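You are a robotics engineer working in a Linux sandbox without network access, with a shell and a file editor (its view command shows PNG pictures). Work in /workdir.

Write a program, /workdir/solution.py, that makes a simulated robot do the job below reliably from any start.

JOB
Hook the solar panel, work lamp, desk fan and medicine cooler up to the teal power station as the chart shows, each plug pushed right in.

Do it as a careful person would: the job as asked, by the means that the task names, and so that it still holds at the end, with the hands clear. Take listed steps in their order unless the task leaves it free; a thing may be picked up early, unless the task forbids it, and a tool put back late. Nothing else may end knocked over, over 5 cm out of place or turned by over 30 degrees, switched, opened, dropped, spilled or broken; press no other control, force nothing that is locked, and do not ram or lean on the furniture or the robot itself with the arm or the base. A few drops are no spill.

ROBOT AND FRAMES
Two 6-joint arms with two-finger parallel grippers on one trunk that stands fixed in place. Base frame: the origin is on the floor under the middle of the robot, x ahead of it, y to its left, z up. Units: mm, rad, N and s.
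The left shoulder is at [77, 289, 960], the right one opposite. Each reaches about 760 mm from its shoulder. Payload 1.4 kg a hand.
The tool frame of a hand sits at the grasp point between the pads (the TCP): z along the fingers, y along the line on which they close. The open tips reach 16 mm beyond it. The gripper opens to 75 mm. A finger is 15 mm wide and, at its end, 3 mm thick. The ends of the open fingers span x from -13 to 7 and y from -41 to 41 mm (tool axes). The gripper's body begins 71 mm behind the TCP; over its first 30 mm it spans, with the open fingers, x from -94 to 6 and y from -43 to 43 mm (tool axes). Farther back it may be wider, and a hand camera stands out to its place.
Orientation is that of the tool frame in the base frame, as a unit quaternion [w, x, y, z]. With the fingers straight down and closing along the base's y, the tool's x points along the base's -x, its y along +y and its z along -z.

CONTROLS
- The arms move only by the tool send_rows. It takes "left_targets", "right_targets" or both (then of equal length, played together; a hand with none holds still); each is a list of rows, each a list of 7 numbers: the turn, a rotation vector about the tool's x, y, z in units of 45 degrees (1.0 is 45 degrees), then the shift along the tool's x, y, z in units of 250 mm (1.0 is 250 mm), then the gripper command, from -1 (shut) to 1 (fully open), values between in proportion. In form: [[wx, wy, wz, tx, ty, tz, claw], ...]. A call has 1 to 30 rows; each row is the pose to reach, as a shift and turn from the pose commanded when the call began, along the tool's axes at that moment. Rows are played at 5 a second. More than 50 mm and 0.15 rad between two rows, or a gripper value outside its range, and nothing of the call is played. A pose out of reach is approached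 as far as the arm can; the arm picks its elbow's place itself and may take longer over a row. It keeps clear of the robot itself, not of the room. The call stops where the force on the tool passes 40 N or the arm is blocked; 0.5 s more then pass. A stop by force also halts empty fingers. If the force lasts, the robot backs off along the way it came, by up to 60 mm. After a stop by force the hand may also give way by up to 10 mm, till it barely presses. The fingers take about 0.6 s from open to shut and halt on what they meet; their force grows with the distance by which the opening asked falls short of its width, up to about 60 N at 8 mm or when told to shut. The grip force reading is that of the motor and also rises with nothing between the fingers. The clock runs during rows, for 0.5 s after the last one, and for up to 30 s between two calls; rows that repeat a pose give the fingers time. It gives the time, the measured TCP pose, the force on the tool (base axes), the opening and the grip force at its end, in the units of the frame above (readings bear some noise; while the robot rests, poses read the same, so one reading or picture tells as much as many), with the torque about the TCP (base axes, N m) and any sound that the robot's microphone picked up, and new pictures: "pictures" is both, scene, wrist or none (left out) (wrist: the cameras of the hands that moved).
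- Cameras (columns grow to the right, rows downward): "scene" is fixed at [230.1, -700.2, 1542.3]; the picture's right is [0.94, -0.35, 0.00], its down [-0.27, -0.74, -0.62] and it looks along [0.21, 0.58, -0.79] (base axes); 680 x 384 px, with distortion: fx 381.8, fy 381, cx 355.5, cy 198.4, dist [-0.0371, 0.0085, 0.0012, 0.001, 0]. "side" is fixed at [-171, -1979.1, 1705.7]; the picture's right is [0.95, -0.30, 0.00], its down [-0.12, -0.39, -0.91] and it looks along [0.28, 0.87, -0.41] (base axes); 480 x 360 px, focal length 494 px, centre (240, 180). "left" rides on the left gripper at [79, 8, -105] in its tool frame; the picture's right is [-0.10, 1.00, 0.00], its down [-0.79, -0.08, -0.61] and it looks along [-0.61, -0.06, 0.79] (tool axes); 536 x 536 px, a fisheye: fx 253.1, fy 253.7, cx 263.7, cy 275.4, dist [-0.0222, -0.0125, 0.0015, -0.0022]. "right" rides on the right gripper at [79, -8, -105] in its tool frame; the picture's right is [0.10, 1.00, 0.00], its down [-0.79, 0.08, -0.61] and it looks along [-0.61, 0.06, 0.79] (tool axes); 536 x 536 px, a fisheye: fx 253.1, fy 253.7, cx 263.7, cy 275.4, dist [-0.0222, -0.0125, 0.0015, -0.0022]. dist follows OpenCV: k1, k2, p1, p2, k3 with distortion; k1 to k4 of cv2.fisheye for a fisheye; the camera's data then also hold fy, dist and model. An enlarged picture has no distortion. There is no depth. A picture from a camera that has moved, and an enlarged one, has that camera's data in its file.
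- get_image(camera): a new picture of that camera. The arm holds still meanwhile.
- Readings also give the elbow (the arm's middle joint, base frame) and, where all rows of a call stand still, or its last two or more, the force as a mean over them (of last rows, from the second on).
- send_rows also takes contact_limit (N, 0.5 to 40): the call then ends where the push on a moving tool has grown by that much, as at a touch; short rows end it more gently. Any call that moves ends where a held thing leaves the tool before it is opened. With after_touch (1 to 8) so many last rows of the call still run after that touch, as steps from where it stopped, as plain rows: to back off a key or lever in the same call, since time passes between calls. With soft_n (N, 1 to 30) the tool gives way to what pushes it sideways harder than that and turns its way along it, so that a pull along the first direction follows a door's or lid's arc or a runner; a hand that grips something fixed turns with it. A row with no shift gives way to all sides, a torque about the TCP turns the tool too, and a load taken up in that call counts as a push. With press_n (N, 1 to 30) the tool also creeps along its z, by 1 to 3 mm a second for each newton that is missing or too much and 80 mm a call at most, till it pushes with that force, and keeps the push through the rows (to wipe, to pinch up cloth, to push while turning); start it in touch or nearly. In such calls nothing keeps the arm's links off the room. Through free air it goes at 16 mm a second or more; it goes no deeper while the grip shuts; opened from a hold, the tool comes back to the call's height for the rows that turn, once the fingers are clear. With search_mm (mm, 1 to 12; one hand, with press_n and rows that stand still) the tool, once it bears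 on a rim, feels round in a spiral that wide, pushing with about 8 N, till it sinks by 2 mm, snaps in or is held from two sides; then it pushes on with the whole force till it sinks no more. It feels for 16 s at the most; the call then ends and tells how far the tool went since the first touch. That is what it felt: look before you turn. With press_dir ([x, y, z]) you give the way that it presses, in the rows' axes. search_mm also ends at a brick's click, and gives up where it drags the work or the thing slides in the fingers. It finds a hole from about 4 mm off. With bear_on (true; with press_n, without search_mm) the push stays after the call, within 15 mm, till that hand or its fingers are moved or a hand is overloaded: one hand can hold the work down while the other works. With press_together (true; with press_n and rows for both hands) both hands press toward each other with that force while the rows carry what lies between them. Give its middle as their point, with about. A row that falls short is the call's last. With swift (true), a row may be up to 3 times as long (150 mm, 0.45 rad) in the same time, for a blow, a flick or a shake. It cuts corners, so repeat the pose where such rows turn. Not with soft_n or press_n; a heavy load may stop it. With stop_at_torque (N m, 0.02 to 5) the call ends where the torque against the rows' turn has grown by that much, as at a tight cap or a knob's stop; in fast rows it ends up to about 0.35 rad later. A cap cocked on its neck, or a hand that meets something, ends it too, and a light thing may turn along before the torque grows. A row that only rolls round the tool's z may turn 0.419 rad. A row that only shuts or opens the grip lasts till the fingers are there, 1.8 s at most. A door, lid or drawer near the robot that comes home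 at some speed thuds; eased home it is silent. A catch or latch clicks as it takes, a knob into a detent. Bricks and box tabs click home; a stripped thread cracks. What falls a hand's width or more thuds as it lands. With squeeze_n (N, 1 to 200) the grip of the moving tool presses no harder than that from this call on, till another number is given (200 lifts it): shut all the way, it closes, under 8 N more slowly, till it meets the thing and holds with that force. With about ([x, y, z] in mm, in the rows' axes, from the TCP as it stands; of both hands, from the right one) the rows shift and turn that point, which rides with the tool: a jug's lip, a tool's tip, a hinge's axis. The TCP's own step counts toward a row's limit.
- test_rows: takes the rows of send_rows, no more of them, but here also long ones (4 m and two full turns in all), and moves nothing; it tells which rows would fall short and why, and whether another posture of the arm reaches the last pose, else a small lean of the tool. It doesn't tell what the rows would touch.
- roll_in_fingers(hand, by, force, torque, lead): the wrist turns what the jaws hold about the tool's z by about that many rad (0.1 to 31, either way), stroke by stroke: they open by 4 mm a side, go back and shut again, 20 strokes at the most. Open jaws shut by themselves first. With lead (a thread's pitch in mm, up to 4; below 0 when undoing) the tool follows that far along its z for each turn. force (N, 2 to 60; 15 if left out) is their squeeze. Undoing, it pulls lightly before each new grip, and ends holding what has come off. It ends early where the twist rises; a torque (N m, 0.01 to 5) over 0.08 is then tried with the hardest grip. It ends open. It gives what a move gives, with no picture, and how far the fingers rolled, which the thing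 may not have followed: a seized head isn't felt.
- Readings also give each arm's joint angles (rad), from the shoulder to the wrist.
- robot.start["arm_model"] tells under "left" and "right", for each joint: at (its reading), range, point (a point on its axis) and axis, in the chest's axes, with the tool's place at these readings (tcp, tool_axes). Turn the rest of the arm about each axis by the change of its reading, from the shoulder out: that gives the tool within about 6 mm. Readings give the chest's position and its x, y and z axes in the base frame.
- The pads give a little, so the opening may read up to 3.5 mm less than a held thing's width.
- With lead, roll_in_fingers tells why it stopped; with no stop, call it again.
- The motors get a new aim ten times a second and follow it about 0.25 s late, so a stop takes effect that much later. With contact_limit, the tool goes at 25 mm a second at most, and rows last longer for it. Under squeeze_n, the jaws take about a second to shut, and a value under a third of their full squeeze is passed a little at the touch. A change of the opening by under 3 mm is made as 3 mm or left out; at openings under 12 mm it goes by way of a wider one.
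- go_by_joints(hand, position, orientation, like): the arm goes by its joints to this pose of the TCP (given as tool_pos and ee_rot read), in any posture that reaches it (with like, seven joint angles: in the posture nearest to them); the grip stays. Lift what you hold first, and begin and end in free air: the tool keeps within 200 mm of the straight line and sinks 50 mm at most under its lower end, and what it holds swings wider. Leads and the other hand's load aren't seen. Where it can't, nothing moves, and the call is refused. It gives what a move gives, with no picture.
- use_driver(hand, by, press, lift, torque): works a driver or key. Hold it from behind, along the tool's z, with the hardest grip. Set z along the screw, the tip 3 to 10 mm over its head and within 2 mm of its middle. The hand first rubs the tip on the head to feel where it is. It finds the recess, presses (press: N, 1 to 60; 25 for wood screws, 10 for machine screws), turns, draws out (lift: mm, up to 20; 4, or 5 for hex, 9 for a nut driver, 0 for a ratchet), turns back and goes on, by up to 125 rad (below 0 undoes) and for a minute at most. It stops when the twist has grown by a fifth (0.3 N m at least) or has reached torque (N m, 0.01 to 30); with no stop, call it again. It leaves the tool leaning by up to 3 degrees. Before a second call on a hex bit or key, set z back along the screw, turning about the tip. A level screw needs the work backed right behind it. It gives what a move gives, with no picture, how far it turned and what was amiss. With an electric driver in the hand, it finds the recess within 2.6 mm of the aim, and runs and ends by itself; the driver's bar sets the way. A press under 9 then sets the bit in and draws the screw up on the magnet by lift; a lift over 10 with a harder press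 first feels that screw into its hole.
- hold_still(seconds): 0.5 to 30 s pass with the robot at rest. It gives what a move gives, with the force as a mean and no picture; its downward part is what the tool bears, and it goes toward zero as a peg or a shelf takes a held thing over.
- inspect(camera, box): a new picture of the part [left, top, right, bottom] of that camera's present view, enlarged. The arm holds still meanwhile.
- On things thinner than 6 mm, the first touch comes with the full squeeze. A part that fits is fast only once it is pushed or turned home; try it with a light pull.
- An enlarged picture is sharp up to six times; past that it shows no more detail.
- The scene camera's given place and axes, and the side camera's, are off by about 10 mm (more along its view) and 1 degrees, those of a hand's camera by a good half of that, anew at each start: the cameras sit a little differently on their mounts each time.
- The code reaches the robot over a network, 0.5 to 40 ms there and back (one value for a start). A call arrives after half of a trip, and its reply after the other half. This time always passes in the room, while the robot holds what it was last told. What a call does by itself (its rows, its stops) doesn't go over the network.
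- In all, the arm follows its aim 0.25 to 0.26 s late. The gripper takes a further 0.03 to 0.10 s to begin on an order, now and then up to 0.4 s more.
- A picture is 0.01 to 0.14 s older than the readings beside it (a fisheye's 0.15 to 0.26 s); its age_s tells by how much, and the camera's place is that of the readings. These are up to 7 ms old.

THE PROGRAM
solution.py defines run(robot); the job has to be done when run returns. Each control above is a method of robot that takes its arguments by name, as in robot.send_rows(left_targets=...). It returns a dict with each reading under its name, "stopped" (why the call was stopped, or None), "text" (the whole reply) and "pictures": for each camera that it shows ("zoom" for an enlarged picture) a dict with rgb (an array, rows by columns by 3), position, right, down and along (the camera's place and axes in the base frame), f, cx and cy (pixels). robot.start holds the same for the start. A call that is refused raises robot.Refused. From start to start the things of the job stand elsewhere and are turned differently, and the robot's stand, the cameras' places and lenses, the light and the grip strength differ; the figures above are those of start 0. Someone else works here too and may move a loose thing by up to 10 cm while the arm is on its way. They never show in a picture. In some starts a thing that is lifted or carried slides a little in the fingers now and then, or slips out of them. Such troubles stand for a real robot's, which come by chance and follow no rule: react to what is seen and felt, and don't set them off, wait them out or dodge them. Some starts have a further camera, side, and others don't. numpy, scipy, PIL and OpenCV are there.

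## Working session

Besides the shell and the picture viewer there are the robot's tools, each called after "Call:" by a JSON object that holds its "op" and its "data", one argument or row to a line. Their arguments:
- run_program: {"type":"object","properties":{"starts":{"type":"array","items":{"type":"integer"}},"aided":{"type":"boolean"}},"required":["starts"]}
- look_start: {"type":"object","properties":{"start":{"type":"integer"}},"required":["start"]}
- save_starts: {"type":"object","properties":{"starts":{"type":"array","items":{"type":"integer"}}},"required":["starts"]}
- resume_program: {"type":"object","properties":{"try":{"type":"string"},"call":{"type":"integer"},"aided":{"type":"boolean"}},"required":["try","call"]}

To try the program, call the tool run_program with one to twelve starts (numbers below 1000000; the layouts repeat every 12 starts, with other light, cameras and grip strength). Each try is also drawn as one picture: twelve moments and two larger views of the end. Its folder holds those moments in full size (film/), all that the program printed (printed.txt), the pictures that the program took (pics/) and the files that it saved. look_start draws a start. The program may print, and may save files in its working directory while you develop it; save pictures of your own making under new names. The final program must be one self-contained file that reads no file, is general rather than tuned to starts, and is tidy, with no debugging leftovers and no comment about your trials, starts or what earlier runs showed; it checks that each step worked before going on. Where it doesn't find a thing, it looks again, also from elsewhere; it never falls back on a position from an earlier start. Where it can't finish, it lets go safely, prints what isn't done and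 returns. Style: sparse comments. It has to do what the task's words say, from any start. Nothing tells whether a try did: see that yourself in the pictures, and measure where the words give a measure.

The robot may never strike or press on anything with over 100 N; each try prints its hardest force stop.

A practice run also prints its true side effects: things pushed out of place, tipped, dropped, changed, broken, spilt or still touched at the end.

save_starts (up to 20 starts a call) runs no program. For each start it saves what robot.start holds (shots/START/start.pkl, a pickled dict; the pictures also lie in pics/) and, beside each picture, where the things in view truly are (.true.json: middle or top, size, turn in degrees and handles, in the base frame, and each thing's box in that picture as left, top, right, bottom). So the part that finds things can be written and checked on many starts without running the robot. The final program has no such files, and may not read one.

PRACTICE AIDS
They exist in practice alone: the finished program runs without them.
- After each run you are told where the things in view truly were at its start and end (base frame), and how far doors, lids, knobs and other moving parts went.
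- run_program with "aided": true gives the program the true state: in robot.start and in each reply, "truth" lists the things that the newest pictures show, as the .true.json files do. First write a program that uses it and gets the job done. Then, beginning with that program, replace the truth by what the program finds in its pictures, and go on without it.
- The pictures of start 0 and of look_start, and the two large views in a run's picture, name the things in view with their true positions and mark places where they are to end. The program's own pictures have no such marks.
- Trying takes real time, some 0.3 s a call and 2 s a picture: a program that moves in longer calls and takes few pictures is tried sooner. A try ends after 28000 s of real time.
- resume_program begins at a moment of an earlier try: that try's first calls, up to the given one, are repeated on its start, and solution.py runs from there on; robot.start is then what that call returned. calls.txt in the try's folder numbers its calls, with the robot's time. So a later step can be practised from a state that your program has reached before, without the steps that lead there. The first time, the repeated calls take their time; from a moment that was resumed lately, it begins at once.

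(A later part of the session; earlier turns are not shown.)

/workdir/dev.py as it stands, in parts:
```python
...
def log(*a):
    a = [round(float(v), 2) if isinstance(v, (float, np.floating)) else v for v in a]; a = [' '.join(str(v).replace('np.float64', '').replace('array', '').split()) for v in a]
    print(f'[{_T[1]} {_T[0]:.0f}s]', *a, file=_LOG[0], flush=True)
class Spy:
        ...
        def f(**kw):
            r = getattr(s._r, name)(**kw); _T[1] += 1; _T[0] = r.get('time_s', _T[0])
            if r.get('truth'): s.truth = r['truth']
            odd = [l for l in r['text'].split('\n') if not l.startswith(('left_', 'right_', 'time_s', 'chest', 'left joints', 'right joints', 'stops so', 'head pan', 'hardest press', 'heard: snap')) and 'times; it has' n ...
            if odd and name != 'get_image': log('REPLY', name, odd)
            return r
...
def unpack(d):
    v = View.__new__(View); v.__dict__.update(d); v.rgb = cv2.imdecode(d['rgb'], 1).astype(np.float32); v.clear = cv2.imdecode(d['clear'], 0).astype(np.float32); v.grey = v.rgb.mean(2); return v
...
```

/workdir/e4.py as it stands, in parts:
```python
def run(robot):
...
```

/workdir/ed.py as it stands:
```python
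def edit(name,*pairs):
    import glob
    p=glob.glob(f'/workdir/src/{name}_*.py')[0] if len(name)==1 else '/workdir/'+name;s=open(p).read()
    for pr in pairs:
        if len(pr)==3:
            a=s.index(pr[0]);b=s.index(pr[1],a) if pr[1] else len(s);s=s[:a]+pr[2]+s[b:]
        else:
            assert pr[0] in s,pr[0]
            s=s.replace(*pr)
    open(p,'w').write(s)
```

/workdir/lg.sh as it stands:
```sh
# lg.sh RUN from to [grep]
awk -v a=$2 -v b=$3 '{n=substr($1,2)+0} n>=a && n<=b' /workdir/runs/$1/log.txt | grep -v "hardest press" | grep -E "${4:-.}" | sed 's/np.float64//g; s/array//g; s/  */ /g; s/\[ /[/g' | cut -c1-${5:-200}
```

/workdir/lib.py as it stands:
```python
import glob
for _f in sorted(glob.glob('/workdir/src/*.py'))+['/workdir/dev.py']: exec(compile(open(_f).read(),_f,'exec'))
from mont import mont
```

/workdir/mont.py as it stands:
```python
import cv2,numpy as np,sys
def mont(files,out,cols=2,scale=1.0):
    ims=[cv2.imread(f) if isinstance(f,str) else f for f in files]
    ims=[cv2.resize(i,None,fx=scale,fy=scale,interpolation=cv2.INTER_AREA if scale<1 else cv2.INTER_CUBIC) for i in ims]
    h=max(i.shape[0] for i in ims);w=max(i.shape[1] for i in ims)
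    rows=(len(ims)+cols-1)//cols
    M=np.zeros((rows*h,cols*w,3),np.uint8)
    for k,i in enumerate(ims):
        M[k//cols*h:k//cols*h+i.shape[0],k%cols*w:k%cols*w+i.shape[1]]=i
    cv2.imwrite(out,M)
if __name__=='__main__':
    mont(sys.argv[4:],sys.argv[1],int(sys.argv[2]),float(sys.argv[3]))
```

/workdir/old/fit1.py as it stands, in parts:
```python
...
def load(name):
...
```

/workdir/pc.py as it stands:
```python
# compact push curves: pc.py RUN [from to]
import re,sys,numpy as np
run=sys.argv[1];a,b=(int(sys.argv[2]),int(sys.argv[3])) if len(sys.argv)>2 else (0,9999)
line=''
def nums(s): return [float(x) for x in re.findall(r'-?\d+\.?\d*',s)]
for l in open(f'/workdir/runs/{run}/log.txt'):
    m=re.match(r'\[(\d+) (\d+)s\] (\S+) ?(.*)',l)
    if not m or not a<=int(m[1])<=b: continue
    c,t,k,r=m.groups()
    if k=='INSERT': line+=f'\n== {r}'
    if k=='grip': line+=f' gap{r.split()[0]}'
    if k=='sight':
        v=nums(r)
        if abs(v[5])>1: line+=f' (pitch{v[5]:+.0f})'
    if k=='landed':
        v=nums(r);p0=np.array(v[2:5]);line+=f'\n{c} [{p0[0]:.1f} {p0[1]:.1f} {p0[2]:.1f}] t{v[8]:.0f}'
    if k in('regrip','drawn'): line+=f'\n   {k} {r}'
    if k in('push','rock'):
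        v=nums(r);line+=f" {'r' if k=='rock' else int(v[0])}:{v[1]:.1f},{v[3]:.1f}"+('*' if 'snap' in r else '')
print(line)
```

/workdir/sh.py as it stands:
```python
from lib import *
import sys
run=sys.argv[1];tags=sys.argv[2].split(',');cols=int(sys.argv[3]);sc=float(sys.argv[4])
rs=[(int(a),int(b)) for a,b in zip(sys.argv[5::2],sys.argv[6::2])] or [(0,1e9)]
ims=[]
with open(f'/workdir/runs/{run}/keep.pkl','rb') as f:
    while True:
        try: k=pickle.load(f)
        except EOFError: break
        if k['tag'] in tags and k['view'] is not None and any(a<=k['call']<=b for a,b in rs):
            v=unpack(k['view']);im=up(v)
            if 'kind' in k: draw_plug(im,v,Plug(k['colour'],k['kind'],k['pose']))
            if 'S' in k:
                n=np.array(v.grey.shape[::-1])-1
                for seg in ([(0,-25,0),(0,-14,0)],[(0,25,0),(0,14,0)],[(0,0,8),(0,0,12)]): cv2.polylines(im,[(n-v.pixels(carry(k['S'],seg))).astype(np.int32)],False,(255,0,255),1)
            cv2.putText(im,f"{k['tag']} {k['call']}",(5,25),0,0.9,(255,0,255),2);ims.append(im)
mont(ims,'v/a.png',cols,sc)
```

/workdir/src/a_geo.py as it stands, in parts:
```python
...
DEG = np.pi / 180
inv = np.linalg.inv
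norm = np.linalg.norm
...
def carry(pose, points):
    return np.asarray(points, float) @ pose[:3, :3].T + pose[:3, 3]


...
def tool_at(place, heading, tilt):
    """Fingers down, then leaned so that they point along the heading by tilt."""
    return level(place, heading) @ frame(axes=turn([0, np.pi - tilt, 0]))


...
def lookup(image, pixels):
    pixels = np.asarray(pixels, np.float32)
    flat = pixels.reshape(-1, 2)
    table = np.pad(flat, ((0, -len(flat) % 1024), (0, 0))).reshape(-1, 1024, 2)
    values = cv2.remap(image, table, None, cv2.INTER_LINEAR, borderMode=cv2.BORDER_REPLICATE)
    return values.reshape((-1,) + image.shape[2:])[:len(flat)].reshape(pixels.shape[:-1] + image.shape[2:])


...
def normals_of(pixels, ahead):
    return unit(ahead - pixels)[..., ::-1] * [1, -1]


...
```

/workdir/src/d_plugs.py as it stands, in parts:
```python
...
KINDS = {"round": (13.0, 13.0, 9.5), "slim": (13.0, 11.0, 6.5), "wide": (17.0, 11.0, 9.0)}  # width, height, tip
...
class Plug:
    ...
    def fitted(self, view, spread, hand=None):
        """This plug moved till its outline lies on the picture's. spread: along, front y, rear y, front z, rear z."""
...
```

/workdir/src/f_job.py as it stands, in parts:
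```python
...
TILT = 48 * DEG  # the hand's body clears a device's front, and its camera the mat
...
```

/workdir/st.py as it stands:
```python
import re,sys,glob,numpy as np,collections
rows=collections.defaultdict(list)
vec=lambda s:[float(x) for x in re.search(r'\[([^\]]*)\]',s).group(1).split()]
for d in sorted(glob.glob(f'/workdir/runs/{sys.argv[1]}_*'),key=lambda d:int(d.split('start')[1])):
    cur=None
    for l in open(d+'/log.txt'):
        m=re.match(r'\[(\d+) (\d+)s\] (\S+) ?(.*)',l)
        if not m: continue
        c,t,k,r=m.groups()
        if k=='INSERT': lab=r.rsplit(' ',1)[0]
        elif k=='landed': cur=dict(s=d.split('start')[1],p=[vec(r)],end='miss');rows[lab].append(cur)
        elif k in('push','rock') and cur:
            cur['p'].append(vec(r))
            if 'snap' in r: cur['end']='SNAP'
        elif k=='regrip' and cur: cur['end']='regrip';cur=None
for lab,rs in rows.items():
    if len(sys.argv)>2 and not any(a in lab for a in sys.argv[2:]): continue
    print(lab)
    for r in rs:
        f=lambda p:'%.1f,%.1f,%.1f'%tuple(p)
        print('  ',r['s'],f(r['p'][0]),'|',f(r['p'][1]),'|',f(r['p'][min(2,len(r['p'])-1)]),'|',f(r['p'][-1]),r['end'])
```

View /workdir/v/a.png

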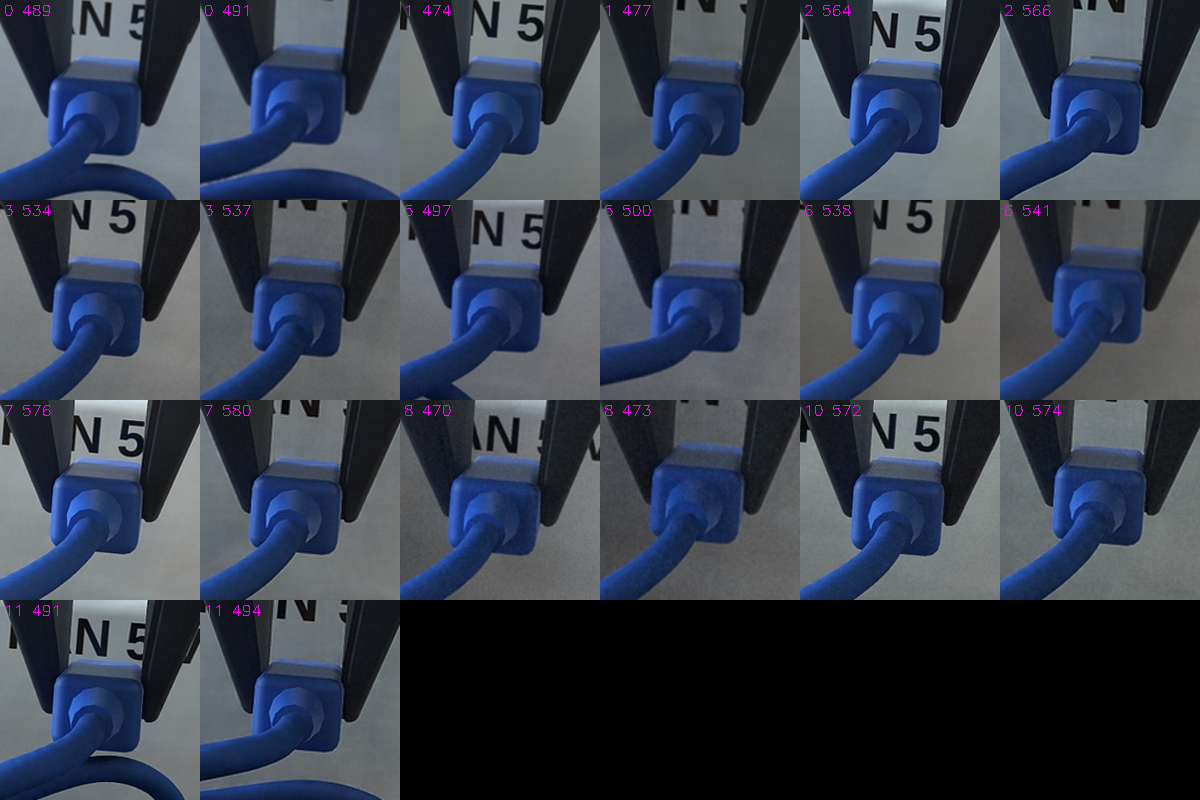

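```bash
cd /workdir && cat > t11.py <<'E'
from lib import *
out=pickle.load(open('own22.pkl','rb'))
last=None;line='';D=[]
for k in out:
    v=unpack(k['view']);hand=k['hand']
    key=(k['run'],k['colour'],k['kind'],int(k['S'][1,3]//30))
    new=last is None or key[:3]!=last[0][:3] or norm(k['S'][:3,3]-last[2][:3,3])>20 or norm(k['held']-last[3])>1e-6
    held=k['held'] if new else last[1]
    p=Plug(k['colour'],k['kind'],hand@held).fitted(v,[0.8,0.4,0.4,3,5],hand)
    h=inv(hand)@p.pose
    pit=lambda h:-np.arcsin((tool_at((0,0,0),0,TILT)@h)[2,0])/DEG
    tipz=lambda h:carry(tool_at((0,0,0),0,TILT)@h,[KINDS[k['kind']][2],0,0])[2]
    if new:
        if line and (flag or len(sys.argv)>1): print(line)
        line=f"{k['run'][9:]} {k['call']} {k['colour']} {k['kind']}:";flag=False
    else: D.append((pit(h)-pit(last[1]),tipz(h)-tipz(last[1])))
    o=inv(hand)@k['pose']
    line+=' %.1f/%.1f(%.2f)'%(pit(o),pit(h),p.score)
    flag|=abs(pit(o)-pit(h))>1 or abs(pit(h))>4 or p.score<0.65
    last=(key,h,k['S'],o)
print(line);print(np.percentile(np.abs(D),[50,90,99],0))
E
sed -i '1a import sys' t11.py
python3 - <<'E'
from ed import edit
edit('d',("""            points, out = (ring[1:] + ring[:-1]) / 2, normals_of(ring[:-1], ring[1:]) * reach * scale
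            inner, outer = lookup(tint, [points - out, points + out])
            return np.tanh(np.maximum(inner - outer, 0) / contrast), lookup(clear, points) * run[-1] / scale / 160
""","""            points, out = (ring[1:] + ring[:-1]) / 2, normals_of(ring[:-1], ring[1:]) * scale
            inner, outer, *beyond = lookup(tint, [points + out * step for step in (-reach, reach, 2, 2.7, 3.4, 4.1)])
            if hand is not None:  # the top mirrors what lies ahead, so only the last edge of the colour counts there
                outer = np.where(out[:, 1] > 0.7 * scale, np.max([outer, *beyond], 0), outer)
            return np.tanh(np.maximum(inner - outer, 0) / contrast), lookup(clear, points) * run[-1] / scale / 160
"""))
E
python3 t11.py
```

```text
0 489 blue slim: -0.0/0.1(0.83) 8.6/0.2(0.79) 0.4/0.2(0.70) 0.2/0.3(0.81)
1 518 blue wide: 0.6/0.6(0.88) 8.2/1.0(0.86)
2 609 blue wide: -0.5/-0.4(0.85) 7.4/-0.3(0.81) -0.5/-0.3(0.88) 7.6/-0.3(0.83) -0.5/-0.3(0.87) -0.7/-0.4(0.84)
3 385 white slim: -0.3/-0.2(0.82) -5.7/-0.4(0.82) -0.4/0.2(0.80) -0.5/0.1(0.81)
4 536 white slim: -0.7/-0.6(0.82) -4.1/-4.1(0.68) -1.1/-1.1(0.79) -1.0/-1.1(0.82)
5 279 red round: -0.9/-1.0(0.85) 5.0/-1.2(0.85)
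5 539 blue wide: -4.1/-4.1(0.88) -4.1/-4.0(0.87)
6 114 yellow round: -0.0/-0.0(0.88) 6.9/0.0(0.85)
6 156 yellow round: 0.1/0.1(0.84) 6.1/0.0(0.84)
6 538 blue slim: 0.7/0.7(0.79) 8.3/0.7(0.82)
7 460 white wide: 1.5/1.5(0.85) 1.2/1.3(0.83) -26.8/-26.3(0.78)
7 506 white wide: -6.1/-5.9(0.73) -5.9/-6.0(0.81)
8 399 white wide: 0.0/0.5(0.61) 0.1/0.0(0.78)
8 470 blue slim: 0.9/0.9(0.83) 9.9/1.1(0.84) 10.8/3.0(0.85) 12.1/3.0(0.86) 11.7/2.8(0.86) 12.3/2.7(0.86) 11.9/2.6(0.87) 11.6/2.6(0.88)
10 572 blue slim: -0.0/0.3(0.77) 8.0/0.3(0.76) 8.1/0.2(0.80) 9.1/0.5(0.79) 12.3/0.3(0.81) 12.3/0.4(0.82) 11.8/0.2(0.80) 11.8/0.3(0.79)
11 533 blue wide: -0.5/-0.4(0.87) -0.6/-0.5(0.87)
[[0.17 0.08]
 [0.6  0.25]
 [3.47 1.85]]
```

```bash
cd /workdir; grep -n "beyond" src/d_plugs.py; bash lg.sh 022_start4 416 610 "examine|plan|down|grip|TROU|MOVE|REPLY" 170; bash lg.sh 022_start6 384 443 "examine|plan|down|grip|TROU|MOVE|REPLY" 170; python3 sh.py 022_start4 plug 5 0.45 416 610
```

```text
71:            inner, outer, *beyond = lookup(tint, [points + out * step for step in (-reach, reach, 2, 2.7, 3.4, 4.1)])
73:                outer = np.where(out[:, 1] > 0.7 * scale, np.max([outer, *beyond], 0), outer)
[428 822s] examine white [370. -440.] 0.99 -> [371.25 -435.88 747.51] -93 0.99 [('slim', (0.47)), ('wide', (0.69))] 
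[430 826s] examine white [392. -60.] 0.92 -> [391.66 -61.16 747.47] 85 0.92 [('slim', (0.73)), ('wide', (0.36))] 
[430 826s] MOVE white slim 
[430 826s] plan left to [396. 352.8] 75 merit 63.27 tail [385.44 -45.06] tool z [0. 0.01 -1. ] 13
[436 845s] down [-1.09 -2.79 7.77] [-0.6 -0.39 0.12]
[436 845s] TROUBLE something is in the way beside the white plug
[451 872s] examine white [370. -440.] 0.98 -> [371.27 -435.84 747.39] -93 0.99 [('slim', (0.48)), ('wide', (0.7))] 
[453 876s] examine white [392. -58.] 0.94 -> [391.69 -61.14 747.4 ] 85 0.9 [('slim', (0.73)), ('wide', (0.41))] 
[453 876s] MOVE white slim 
[453 876s] plan left to [396. 352.8] 75 merit 66.28 tail [385.46 -45.06] tool z [0. 0.01 -1. ] 13
[457 890s] down [-1.31 -3.19 6.99] [-0.54 -0.71 -0.06]
[457 890s] TROUBLE something is in the way beside the white plug
[470 914s] examine white [370. -440.] 0.99 -> [371.13 -435.64 747.51] -93 1.0 [('slim', (0.48)), ('wide', (0.7))] 
[472 919s] examine white [392. -60.] 0.92 -> [391.62 -60.95 747.49] 85 0.92 [('slim', (0.72)), ('wide', (0.36))] 
[472 919s] MOVE white slim 
[472 919s] plan left to [396. 352.8] 75 merit 64.28 tail [385.38 -45.06] tool z [0. 0.01 -1. ] 13
[477 935s] down [-0.6 -2.62 3.37] [-0.08 -0.26 0.19]
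[478 936s] grip 11.6 [3.51 -1.29 3.38]
[479 940s] REPLY send_rows ['stopped in row 13 (left hand): the held thing left the tool; the commanded pose is now the measured one']
[480 941s] TROUBLE the plug slipped out of the left hand
[495 966s] examine white [372. -394.] 0.97 -> [370.56 -390.32 747.35] -72 0.99 [('slim', (0.57)), ('wide', (0.76))] 
[498 973s] examine white [390. 22.] 0.97 -> [390.47 20.06 747.52] 90 0.94 [('slim', (0.77)), ('wide', (0.41))] crowded
[498 973s] MOVE white slim 
[498 973s] plan left to [396. 352.8] 75 merit 68.56 tail [383.76 -45.01] tool z [0. 0. -1.] 15
[501 982s] down [2.54 -1.09 -0.46] [-0.11 -0.11 0.38]
[502 984s] grip 12.0 [0.88 3.2 -1.11]
[519 1018s] examine white [388. 328.] 0.96 -> [388.37 326.93 747.45] 89 0.97 [('slim', (0.72)), ('wide', (0.4))] 
[522 1024s] examine white [380. -82.] 0.84 -> [378.87 -80.05 747.37] -69 0.83 [('slim', (0.53)), ('wide', (0.69))] crowded
[530 1043s] down [0.65 1.28 2.69] [0.08 0.1 0.02]
[533 1048s] grip 11.6 [-2.8 0.66 -0.53]
[584 1141s] examine white [378. -80.] 0.85 -> [378.66 -79.68 747.42] -69 0.83 [('wide', (0.7))] crowded
[584 1141s] MOVE white wide 
[584 1141s] plan right to [384. -126.6] -75 merit 38.68 tail None tool z [0. -0.01 -1. ] 20
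[589 1154s] down [0.04 3.13 6.15] [0.76 -0.48 0.15]
[589 1154s] TROUBLE something is in the way beside the white plug
[605 1182s] examine white [380. -86.] 0.86 -> [377.89 -80.72 747.34] -70 0.84 [('wide', (0.8))] crowded
[605 1182s] MOVE white wide 
[605 1182s] plan right to [384. -140.7] -90 merit 38.79 tail None tool z [0.01 -0.01 -1. ] 20
[609 1193s] down [-0.3 3.53 6.97] [0.46 -0.38 0.03]
[609 1193s] TROUBLE something is in the way beside the white plug
[396 782s] examine blue [442. -90.] 1.0 -> [441.94 -91.65 747.49] -87 1.0 [('wide', (0.53)), ('slim', (0.88))] 
[396 782s] MOVE blue slim in the way
[396 782s] plan right to [402. -144.7] -105 merit 28.75 tail None tool z [0. -0. -1.] 11
[399 791s] down [0.83 0.85 5.52] [0.02 -0.19 -0.34]
[399 791s] TROUBLE something is in the way beside the blue plug
[415 822s] examine blue [442. -92.] 1.0 -> [441.78 -91.33 747.47] -87 1.0 [('wide', (0.53)), ('slim', (0.88))] 
[415 822s] MOVE blue slim in the way
[415 822s] plan right to [438. -159.4] -90 merit 33.18 tail None tool z [0. -0. -1.] 11
[418 832s] down [-0.42 -0.66 -0.96] [0.09 0.03 0.08]
[419 833s] grip 12.2 [-0.76 0.7 -0.87]
[420 835s] REPLY send_rows ['stopped in row 6 (right hand): the held thing left the tool; the commanded pose is now the measured one']
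[421 836s] TROUBLE the plug slipped out of the right hand
[435 863s] examine white [364. -172.] 0.94 -> [364.84 -174.3 747.41] -68 0.98 [('wide', (0.79))] 
[435 863s] MOVE white wide 
[435 863s] plan right to [366. -174.1] -75 merit 39.89 tail None tool z [0. -0. -1.] 22
[438 872s] down [0.46 1.24 1.01] [0.17 -0.15 0.51]
[439 873s] grip 15.9 [0.88 -0.14 0.31]
```

View /workdir/v/a.png

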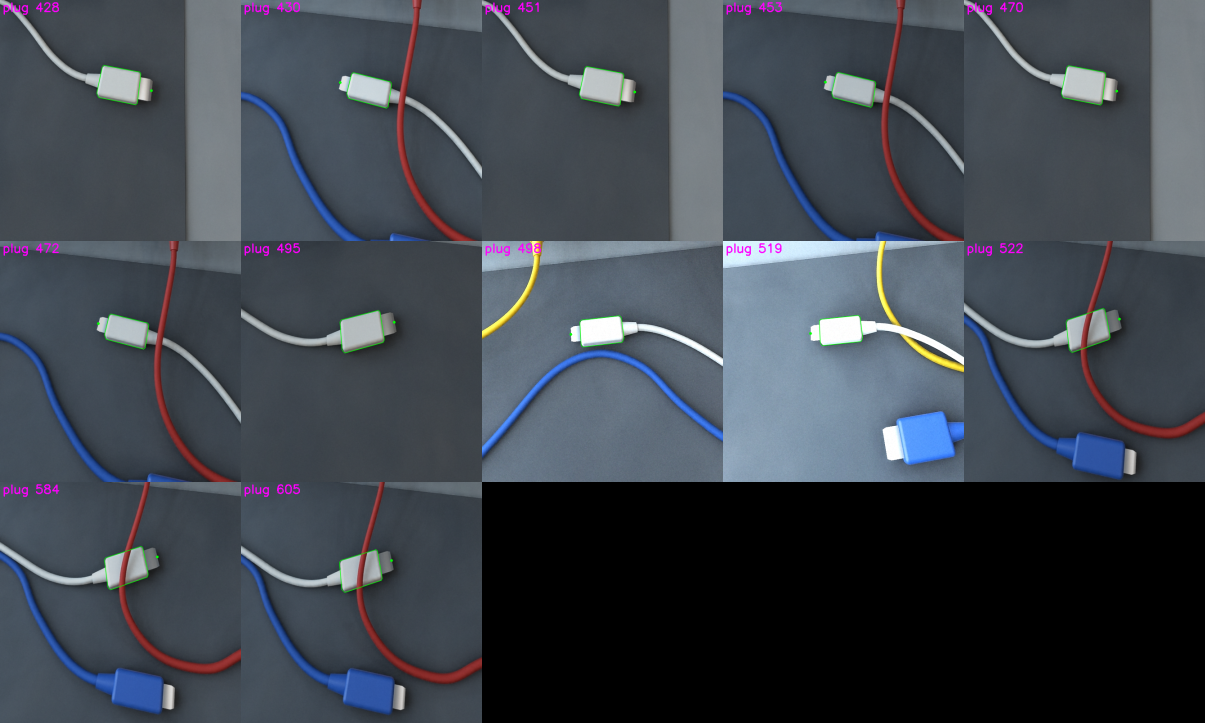

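```bash
cd /workdir && python3 pc.py 022_start2 205 315 | cut -c1-520; python3 pc.py 022_start10 86 193 | cut -c1-520; python3 pc.py 022_start4 86 260 | cut -c1-520; python3 pc.py 022_start7 258 345 | cut -c1-520; python3 pc.py 022_start11 237 309 | cut -c1-520; bash lg.sh 022_start2 500 512
```

```text
== 12 V IN right gap11.4
237 [0.5 -0.3 -0.1] t46 6:2.1,0.2 9:3.4,0.1 12:4.4,-0.3 15:5.3,-0.3 r:6.5,-0.8 17:6.6,-1.0 r:7.0,-1.7 19:7.2,-2.1 r:7.4,-2.9
   regrip ((8.01787768988994), (0.529082663040902)) [ 5.49 -0.14 -2.14] 12.0 6:5.2,-2.2 9:5.1,-2.6 r:5.2,-2.5 12:5.2,-2.6 r:5.4,-2.6 15:5.5,-2.8 r:5.7,-2.8 17:5.7,-2.9 r:6.0,-2.9 19:6.0,-3.0 r:6.2,-3.1 21:6.2,-3.1 r:6.5,-3.9 23:6.5,-3.9 r:6.7,-4.5 25:6.6,-4.6 r:6.9,-5.1 27:6.8,-5.4 r:6.9,-5.3 29:7.0,-5.5 r:7.1,-5.8
   regrip ((7.697215139686252), (0.7913296202093947)) [ 4.78 0.29 -2.67] 12.0 6:4.4,-2.9 9:4.2,-3.2 r:4.5,-3.0 12:4.6,-3.1 r:5.2,-3.4 15:5.3,-3.1 r:5.5,-4.4 17:5.5,-4.6 r:5.7,-4.9 19:5.7,-5.2 r:6.0,-5.4 21:6.0,-5.5 r:6.3,-5.7 23:6.2,-5.7 r:6.7,-6.2 25:6.6,-6.2 r:7.0,-6.4 27:7.0,-6.5 r:7.3,-6.9 29:7.3,-7.0 r:7.8,-7.4
   regrip ((8.34806223587255), (1.5401802192679714)) [ 5.8 0.58 -1.59] 12.0 6:5.7,-1.8 9:5.3,-2.0 r:5.7,-2.2 12:5.8,-2.3 r:6.4,-2.3 15:6.5,-2.4 r:7.4,-2.4*

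== SOLAR OUT left gap11.5
119 [1.0 -0.1 -0.7] t47 6:1.2,-0.4 9:0.9,-0.6 r:3.0,-0.4 12:2.8,-0.8 r:4.3,-1.5 15:4.3,-1.9 r:4.7,-3.1 17:4.6,-3.5 r:4.6,-4.4 19:4.6,-4.6 r:5.0,-5.5
   regrip ((5.553517995107921), (-0.8169365349482195)) [ 3.35 -0.27 -1.87] 11.9 6:3.0,-2.0 9:2.9,-2.1 r:3.2,-2.1 12:3.2,-2.2 r:3.3,-2.1 15:3.2,-2.3 r:3.7,-2.3 17:3.7,-2.5 r:4.0,-2.5 19:3.9,-2.6 r:4.1,-2.5 21:4.2,-2.8 r:4.2,-2.9 23:4.2,-3.2 r:4.3,-3.6 25:4.4,-3.9 r:4.4,-4.3 27:4.4,-4.4 r:4.5,-5.2 29:4.5,-5.3 r:4.9,-6.2
   regrip ((5.617389771419157), (-1.8342534680756457)) [ 4.01 -0.82 -2.46] 11.9 6:3.7,-2.7 9:3.5,-2.7 r:3.8,-2.7 12:3.7,-2.8 r:4.2,-2.9 15:4.2,-3.3 r:4.4,-3.5 17:4.3,-3.5 r:4.9,-4.8 19:4.8,-5.1 r:4.9,-6.8
   regrip ((5.637430013919248), (-1.400958819421896)) [ 5.5 -0.49 -0.91] 11.9 6:5.1,-1.1 9:4.9,-1.0 r:5.3,-0.9 12:5.4,-1.3 r:5.7,-1.2 15:5.9,-1.4 r:6.3,-1.7 17:6.3,-1.9 r:8.2,-1.3 19:8.3,-1.6 r:9.6,-1.8*

== SOLAR OUT left gap11.6
119 [1.5 -0.2 0.3] t46 6:1.3,0.2 9:2.5,0.2 12:3.4,-0.4 15:4.2,-0.4 r:4.8,-0.5 17:4.9,-0.7 r:5.3,-0.9 19:5.5,-1.8 r:5.9,-2.9
   regrip ((6.833203394808635), (1.1412083221493676)) [6.99 0.28 1.02] 12.0 6:6.4,0.5 9:6.4,0.7 r:6.7,0.7 12:6.7,0.5 r:6.9,0.6 15:6.7,0.1 r:7.0,0.2 17:6.9,0.2 r:7.2,0.1 19:7.2,-0.0 r:7.3,-0.2 21:7.3,-0.2 r:7.4,-0.3 23:7.4,-0.4 r:7.9,-0.1 25:7.9,-0.3 r:8.5,-0.4 27:8.6,-0.3 r:8.9,-0.3 29:8.9,-0.4 r:10.2,-0.6* gap11.6
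== SOLAR IN left gap11.2
210 [1.9 -0.3 -1.2] t47 6:2.4,-1.3 9:3.3,-1.4 12:4.3,-1.7 15:4.9,-2.2 r:5.3,-3.6 17:5.4,-3.8 r:5.6,-5.5 19:5.7,-5.9
   regrip ((6.7516650332373445), (0.4798211350571462)) [8.7 0.98 0.91] 12.0 6:7.3,0.8 9:7.5,0.8 r:7.9,0.8 12:8.2,0.6 r:8.4,0.7 15:8.7,0.5 r:9.1,0.2 17:9.3,0.2 r:9.5,0.1 19:9.7,0.2 r:9.9,0.2 21:10.0,0.2 r:10.2,0.0 23:10.4,-0.1 r:10.8,-0.1 25:10.9,-0.1 r:11.0,-0.2 27:11.2,-0.3 r:11.3,-0.5 29:11.6,-0.5 r:11.7,-0.7
   regrip ((12.384227762198389), (1.969734168418368)) [14.21 1.08 1.11] 12.0 6:12.8,0.9 9:12.4,0.7 r:13.4,0.9 12:13.4,0.8 r:13.5,0.7 15:13.8,0.6 r:15.2,0.8*

== 12 V OUT right gap11.5 (pitch-1)
287 [1.3 0.0 0.2] t46 6:1.2,0.3 9:1.4,0.3 r:2.8,0.0 12:3.1,-0.2 r:4.4,-0.1 15:4.4,-0.4 r:4.9,-1.1 17:5.0,-1.3 r:5.1,-2.3 19:5.3,-2.5 r:5.4,-3.2
   regrip ((6.394057731020302), (-0.9571936906290417)) [ 4.89 -2.53 -1.47] 11.9 6:4.4,-1.8 9:4.1,-1.8 r:4.4,-1.7 12:4.2,-2.0 r:4.4,-1.9 15:4.4,-2.1 r:4.4,-2.0 17:4.2,-2.3 r:4.5,-2.3 19:4.6,-2.5 r:4.5,-2.6 21:4.7,-2.6 r:5.0,-3.0 23:5.0,-3.0 r:4.8,-3.6 25:4.7,-3.7 r:5.3,-4.7 27:5.3,-4.7 r:5.2,-5.4 29:5.2,-5.7 r:5.7,-6.8
   regrip ((6.300899676134845), (-1.4225302799428823)) [ 5.14 -1.11 -0.75] 11.9 6:4.8,-1.1 9:4.5,-1.4 r:5.1,-1.3 12:5.1,-1.4 r:4.9,-1.5 15:4.9,-1.8 r:5.3,-1.7 17:5.5,-1.9 r:7.8,-1.5 19:7.9,-1.6 r:9.5,-2.0*

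== 12 V OUT right gap11.8
267 [0.5 -0.5 0.1] t47 6:0.7,0.0 9:1.1,0.1 r:3.0,0.2 12:3.0,-0.3 r:4.0,-0.6 15:4.0,-0.9 r:4.2,-2.1 17:4.2,-2.3 r:4.3,-3.0 19:4.3,-3.3 r:4.7,-4.2
   regrip ((5.5211237754026055), (-1.5731270441787792)) [ 4.2 -2.55 -0.42] 11.8 6:3.5,-0.3 9:3.4,-0.3 r:3.9,-0.4 12:3.8,-0.6 r:4.2,-0.6 15:3.8,-0.9 r:4.5,-1.0 17:4.1,-1.0 r:4.0,-1.0 19:4.0,-1.2 r:4.7,-1.2 21:4.5,-1.3 r:4.8,-1.2 23:4.8,-1.3 r:5.4,-1.4 25:5.5,-1.5 r:5.9,-1.9 27:5.8,-2.0 r:6.8,-1.9 29:6.7,-2.1 r:6.9,-2.2*
[500 980s] push 15 [7.58 0.04 -1.24] [-13.45 2.73 5.29] 
[501 983s] rock 15 [10.27 -0. -1.14] [-14.03 2.15 6.43] snap
[506 989s] ray USB 1 0.13
[506 989s] CHECKPOINT FAN 5 V
[509 996s] HELD UP [-0. 0.04 -0.06 0.04 0.01 0. ]
[510 997s] TROUBLE the left arm was held up
[510 997s] CHECKPOINT FAN 5 V
```

```bash
cd /workdir && for s in 3 4 5 7 8 9 10 11; do python3 pc.py 020_start$s | grep -A1 "== 12 V IN" | cut -c1-330; done; cat pc.py
```

```text
== 12 V IN right gap11.6
479 [0.9 -0.4 0.6] t43 6:3.0,0.2 9:4.0,0.3 12:6.1,0.1 15:8.1,-0.4*
== 12 V IN right gap11.5
224 [1.4 0.1 -0.1] t44 6:1.4,0.1 9:3.4,-0.1 12:4.1,0.0 15:5.1,0.0 r:8.7,0.1*
== 12 V IN right gap11.8
452 [0.0 -0.5 -0.7] t43 6:1.2,-1.2 9:1.9,-1.2 12:2.9,-1.4 15:3.4,-1.5 r:7.0,-1.4*
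== 12 V IN right gap11.5
371 [0.9 -0.5 0.3] t43 6:0.6,0.7 9:1.4,0.6 12:1.9,0.3 r:3.6,0.2 15:3.6,0.0 r:5.0,0.1 17:5.1,0.1 r:7.3,0.1*
== 12 V IN right gap11.4 (pitch-2)
226 [2.0 0.6 -0.1] t42 6:2.9,0.2 9:4.1,0.1 12:4.9,0.1 15:5.6,0.1 r:8.4,0.1 17:10.2,-0.1*
# compact push curves: pc.py RUN [from to]
import re,sys,numpy as np
run=sys.argv[1];a,b=(int(sys.argv[2]),int(sys.argv[3])) if len(sys.argv)>2 else (0,9999)
line=''
def nums(s): return [float(x) for x in re.findall(r'-?\d+\.?\d*',s)]
for l in open(f'/workdir/runs/{run}/log.txt'):
    m=re.match(r'\[(\d+) (\d+)s\] (\S+) ?(.*)',l)
    if not m or not a<=int(m[1])<=b: continue
    c,t,k,r=m.groups()
    if k=='INSERT': line+=f'\n== {r}'
    if k=='grip': line+=f' gap{r.split()[0]}'
    if k=='sight':
        v=nums(r)
        if abs(v[5])>1: line+=f' (pitch{v[5]:+.0f})'
    if k=='landed':
        v=nums(r);p0=np.array(v[2:5]);line+=f'\n{c} [{p0[0]:.1f} {p0[1]:.1f} {p0[2]:.1f}] t{v[8]:.0f}'
    if k in('regrip','drawn'): line+=f'\n   {k} {r}'
    if k in('push','rock'):
        v=nums(r);line+=f" {'r' if k=='rock' else int(v[0])}:{v[1]:.1f},{v[3]:.1f}"+('*' if 'snap' in r else '')
print(line)
```

```bash
cd /workdir && for s in 3 4 5 7 11; do python3 pc.py 020_start$s | grep -A1 -E "== (12 V OUT|SOLAR IN)" | grep -v '^--' | head -4 | cut -c1-300; done; grep -h "calib" runs/022_start{4,7,10}/log.txt | cut -c1-330
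```

```text
== SOLAR IN left gap12.1
385 [0.5 -0.3 0.1] t44 6:0.9,0.1 9:1.8,0.1 12:2.6,-0.1 15:3.5,-0.2 r:5.0,-0.4 17:5.1,-0.4 r:8.8,-0.3*
== SOLAR IN left gap11.6
409 [0.9 0.4 0.0] t44 6:1.9,0.2 9:2.6,0.1 12:3.6,-0.2 15:4.3,-0.4 r:5.7,-0.7 17:5.5,-0.9 r:8.5,-0.7* gap11.2
== 12 V OUT right gap11.2 (pitch-1)
522 [1.2 -0.5 -3.3] t43 6:-0.1,-6.8 9:-0.5,-9.6 r:-0.3,-13.4
== SOLAR IN left gap11.5
158 [-1.5 0.7 1.1] t43 6:-1.3,1.3 9:-0.1,1.3 12:0.8,1.2 15:1.1,1.1 r:2.5,0.8 17:2.9,0.6 r:6.4,0.3* gap11.5
== 12 V OUT right gap11.5
263 [1.8 0.4 -0.0] t42 6:1.5,0.4 9:3.2,0.2 12:3.4,0.1 r:5.3,-0.0 15:5.6,-0.2 r:6.9,-0.1 17:7.1,-0.3 r:10.3,-0.2* gap11.8
== SOLAR IN left gap11.5 (pitch-3)
157 [0.7 0.8 -0.9] t40 6:1.3,-0.4 9:1.8,-0.5 r:2.6,-2.9 12:2.9,-3.0 r:3.2,-3.5 15:3.5,-3.5 r:3.8,-3.9 17:3.9,-4.1 r:4.2,-4.5 19:4.2,-4.8 r:4.4,-5.0 21:4.4,-4.9 r:4.7,-5.6 23:4.9,-5.8 r:5.4,-6.3 25:5.4,-6.4 r:7.5,-7.2 27:63.7,4.6
== SOLAR IN left gap11.4
160 [1.0 -0.4 0.1] t44 6:2.2,-0.2 9:3.3,-0.8 12:4.2,-1.5 15:5.1,-1.8 r:9.5,-1.9* gap11.8
== 12 V OUT right gap11.8
266 [1.7 -0.1 0.2] t44 6:2.4,0.2 9:3.1,-0.1 12:3.9,-0.1 15:4.4,0.1 r:6.0,-0.1 17:5.8,-0.4 r:7.0,-0.7 19:6.9,-0.8 r:9.9,-0.4* gap12.2
[51 70s] calib 3228 0.16 -0.86 [(([ 0.77, -0.52, 0.17, -0.68, 3.18, -0.16]), ([ 79.16, 5.8 , -115.14]), ([-3.92, -2.81, -1.13])), (([ 1.08, -0.6 , 0.28, 1.22, 2.51, -0.22]), ([ 78.66, -14.64, -110.82]), ([ 5.97, 3.12, -3.09]))]
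[51 70s] calib 2430 0.15 1.2 [(([-0.16, -0.47, -0.3 , 2.92, 1.43, 5.3 ]), ([ 77.14, 7.99, -104.76]), ([ 3.36, -4.15, -3.45])), (([ 0.85, -0.31, -0.19, -0.38, 0.91, 1.33]), ([ 77.46, -8.17, -100.89]), ([-2.59, -4.61, -0.54]))]
[51 71s] calib 3569 0.16 2.01 [(([-0.96, 0.13, 0.02, 1.58, -0.61, 3.48]), ([ 75.3 , 6.6 , -100.96]), ([2.46, 1.18, 1.37])), (([ 0.4 , 0.44, -0.6 , 2.77, -1.88, -1.35]), ([ 77.81, -4.58, -105.47]), ([13.33, -3.33, -0.15]))]
```

```bash
cd /workdir && cat > t12.py <<'E'
import re,sys,glob,numpy as np
def nums(s): return [float(x) for x in re.findall(r'-?\d+\.?\d*',s)]
for d in sorted(glob.glob(f'/workdir/runs/{sys.argv[1]}_*'),key=lambda d:int(d.split('start')[1])):
    out=[];plan=None
    for l in open(d+'/log.txt'):
        m=re.match(r'\[(\d+) (\d+)s\] (\S+) ?(.*)',l)
        if not m: continue
        c,t,k,r=m.groups()
        if k=='area': x0=nums(r)[0];out.append('x0 %.0f w%.0f'%(x0,nums(r)[2]-x0))
        if k=='MOVE': col=r.split()[0]
        if k=='plan': v=nums(r);plan=(col,v[:2],None if 'None' in r else v[4:6]);out.append('| %s %+.0f'%(col[0],v[0]-x0))
        if k=='INSERT': plan=None
        if k=='examine' and plan and r.startswith(plan[0]):
            p=np.array(nums(r)[3:5])
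            if np.hypot(*(p-plan[1]))<60: out.append('h(%+.0f,%+.0f)'%tuple(p-plan[1]))
            elif plan[2]: out.append('t%+.0f(%+.0f,%+.0f)'%(p[0]-x0,*(p-plan[2])))
    print(d.split('start')[1],' '.join(out)[:420])
E
python3 t12.py 022; python3 top.py 022_start9 74 97 157; cat top.py
```

```text
0 x0 324 w134 | y +132 h(-3,-6) t+51(-20,-16) | r +48 t+34(+13,+16) h(-1,+2) | w +12 h(-4,-9) t+44(-35,-12) | b +96 | b +36 h(+0,+1) t+97(+27,+15) | b +120 t+98(-2,+29) t+94(-5,-218) | b +0 t+98(+9,+39) t+124(+34,-235) | b +84 t+98(+1,+29) t+99(+2,-216) t+124(+27,-239) | b +84
1 x0 344 w78 | y +72 t-1(-27,-9) h(-2,-7) | r +12 h(-1,+2) t+18(+13,+18) | w +0 t+5(-40,-14) h(-2,-3) | b +48 | b +36 t+61(+10,+16) h(+0,+1)
2 x0 332 w134 | y +12 t-6(-20,-12) h(-1,-1) | r +24 h(-1,+2) t+47(-21,+20) | w +132 h(-4,-4) t+112(-19,-12) | b +12 h(+0,+2) t+41(-7,+17)
3 x0 336 w112 | y +60 t+22(-21,-11) h(-3,-3) | y +60 h(+1,+0) | r +48 h(-0,+1) t+36(+10,+14) | w +0 h(-0,-2) t+53(-9,-9) | b +108 | b +36 h(-0,+3) t+91(+6,+12)
4 x0 336 w70 | y +24 t+33(-8,-8) h(-0,-1) | y +0 h(-3,-4) | r +0 h(-1,+4) t+62(+32,+15) | w +60 t+35(-14,-391) t+56(+6,-16) | w +60 t+35(-14,-391) t+56(+6,-16) | w +60 t+35(-15,-345) t+54(+5,+65) | w +60 h(-8,-26) t+43(-5,-35) | w +48 h(-6,+46) | w +48
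5 x0 320 w130 | y +36 h(-1,-3) t+9(-27,-1) | r +36 h(-0,+1) t+37(+9,+13) | w +36 h(-1,-4) t+33(-48,-15) | b +96 | b +12 h(-0,+3) t+88(+19,+11)
6 x0 330 w134 | y +120 t+44(-39,+1) h(-1,-3) | r +60 t+49(+22,+13) h(-1,+3) | w +0 t+35(-43,-22) h(+0,-1) | b +72 | b +108 | w +36 h(+0,+0) | b +0 h(-2,+1) t+80(+21,+11)
7 x0 294 w110 | y +84 h(-2,-1) t+5(-30,+8) | r +24 h(+0,+1) t+26(+9,+11) | w +108 h(-1,-1) t+38(-68,-5) | b +84 | b +60 h(-1,+4) t+87(+22,+13)
8 x0 284 w96 | y +48 t+15(-22,-8) h(-0,-2) | r +24 h(+1,-0) t+24(+14,+13) | w +48 h(-1,-4) t+57(-24,-12) | b +12 | b +48 h(+1,-0) t+55(-6,+12)
9 x0 342 w120 | y +0 t-61(-62,+17) h(-3,-1)
10 x0 332 w130 | y +60 h(-1,-4) t+20(-12,-15) | y +12 h(-0,+0) | r +84 t+41(-3,+19) h(-0,+2) | w +0 h(-0,-1) t+75(+1,-5) | b +12 | b +60 t+62(-8,+22) h(-3,+5)
11 x0 272 w130 | y +24 t+12(-13,-11) h(-1,-0) | r +36 h(-1,+5) t+60(+9,+12) | w +60 h(+1,-0) t+102(+12,-10) | b +48 | b +12 t+81(+23,+7) h(-1,+3)
from lib import *
import sys
# top.py RUN call call ...: the survey that ends just after each call
ims=[]
for arg in sys.argv[1:]:
    if 'start' in arg: run=arg;ks=kept(run,'top');continue
    c=int(arg);vs=[k for k in ks if k['call']>c][:4] if c>=0 else ks[-4:]
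    top=TopView([k['view'] for k in vs],[[220,-620],[600,520]])
    im=np.ascontiguousarray(top.rgb[::-1,::-1,::-1].clip(0,255).astype(np.uint8));cv2.putText(im,f"{run} {vs[0]['call']}",(5,370),0,0.6,(255,0,255),2);ims.append(im)
cv2.imwrite('v/a.png',np.vstack(ims))
```

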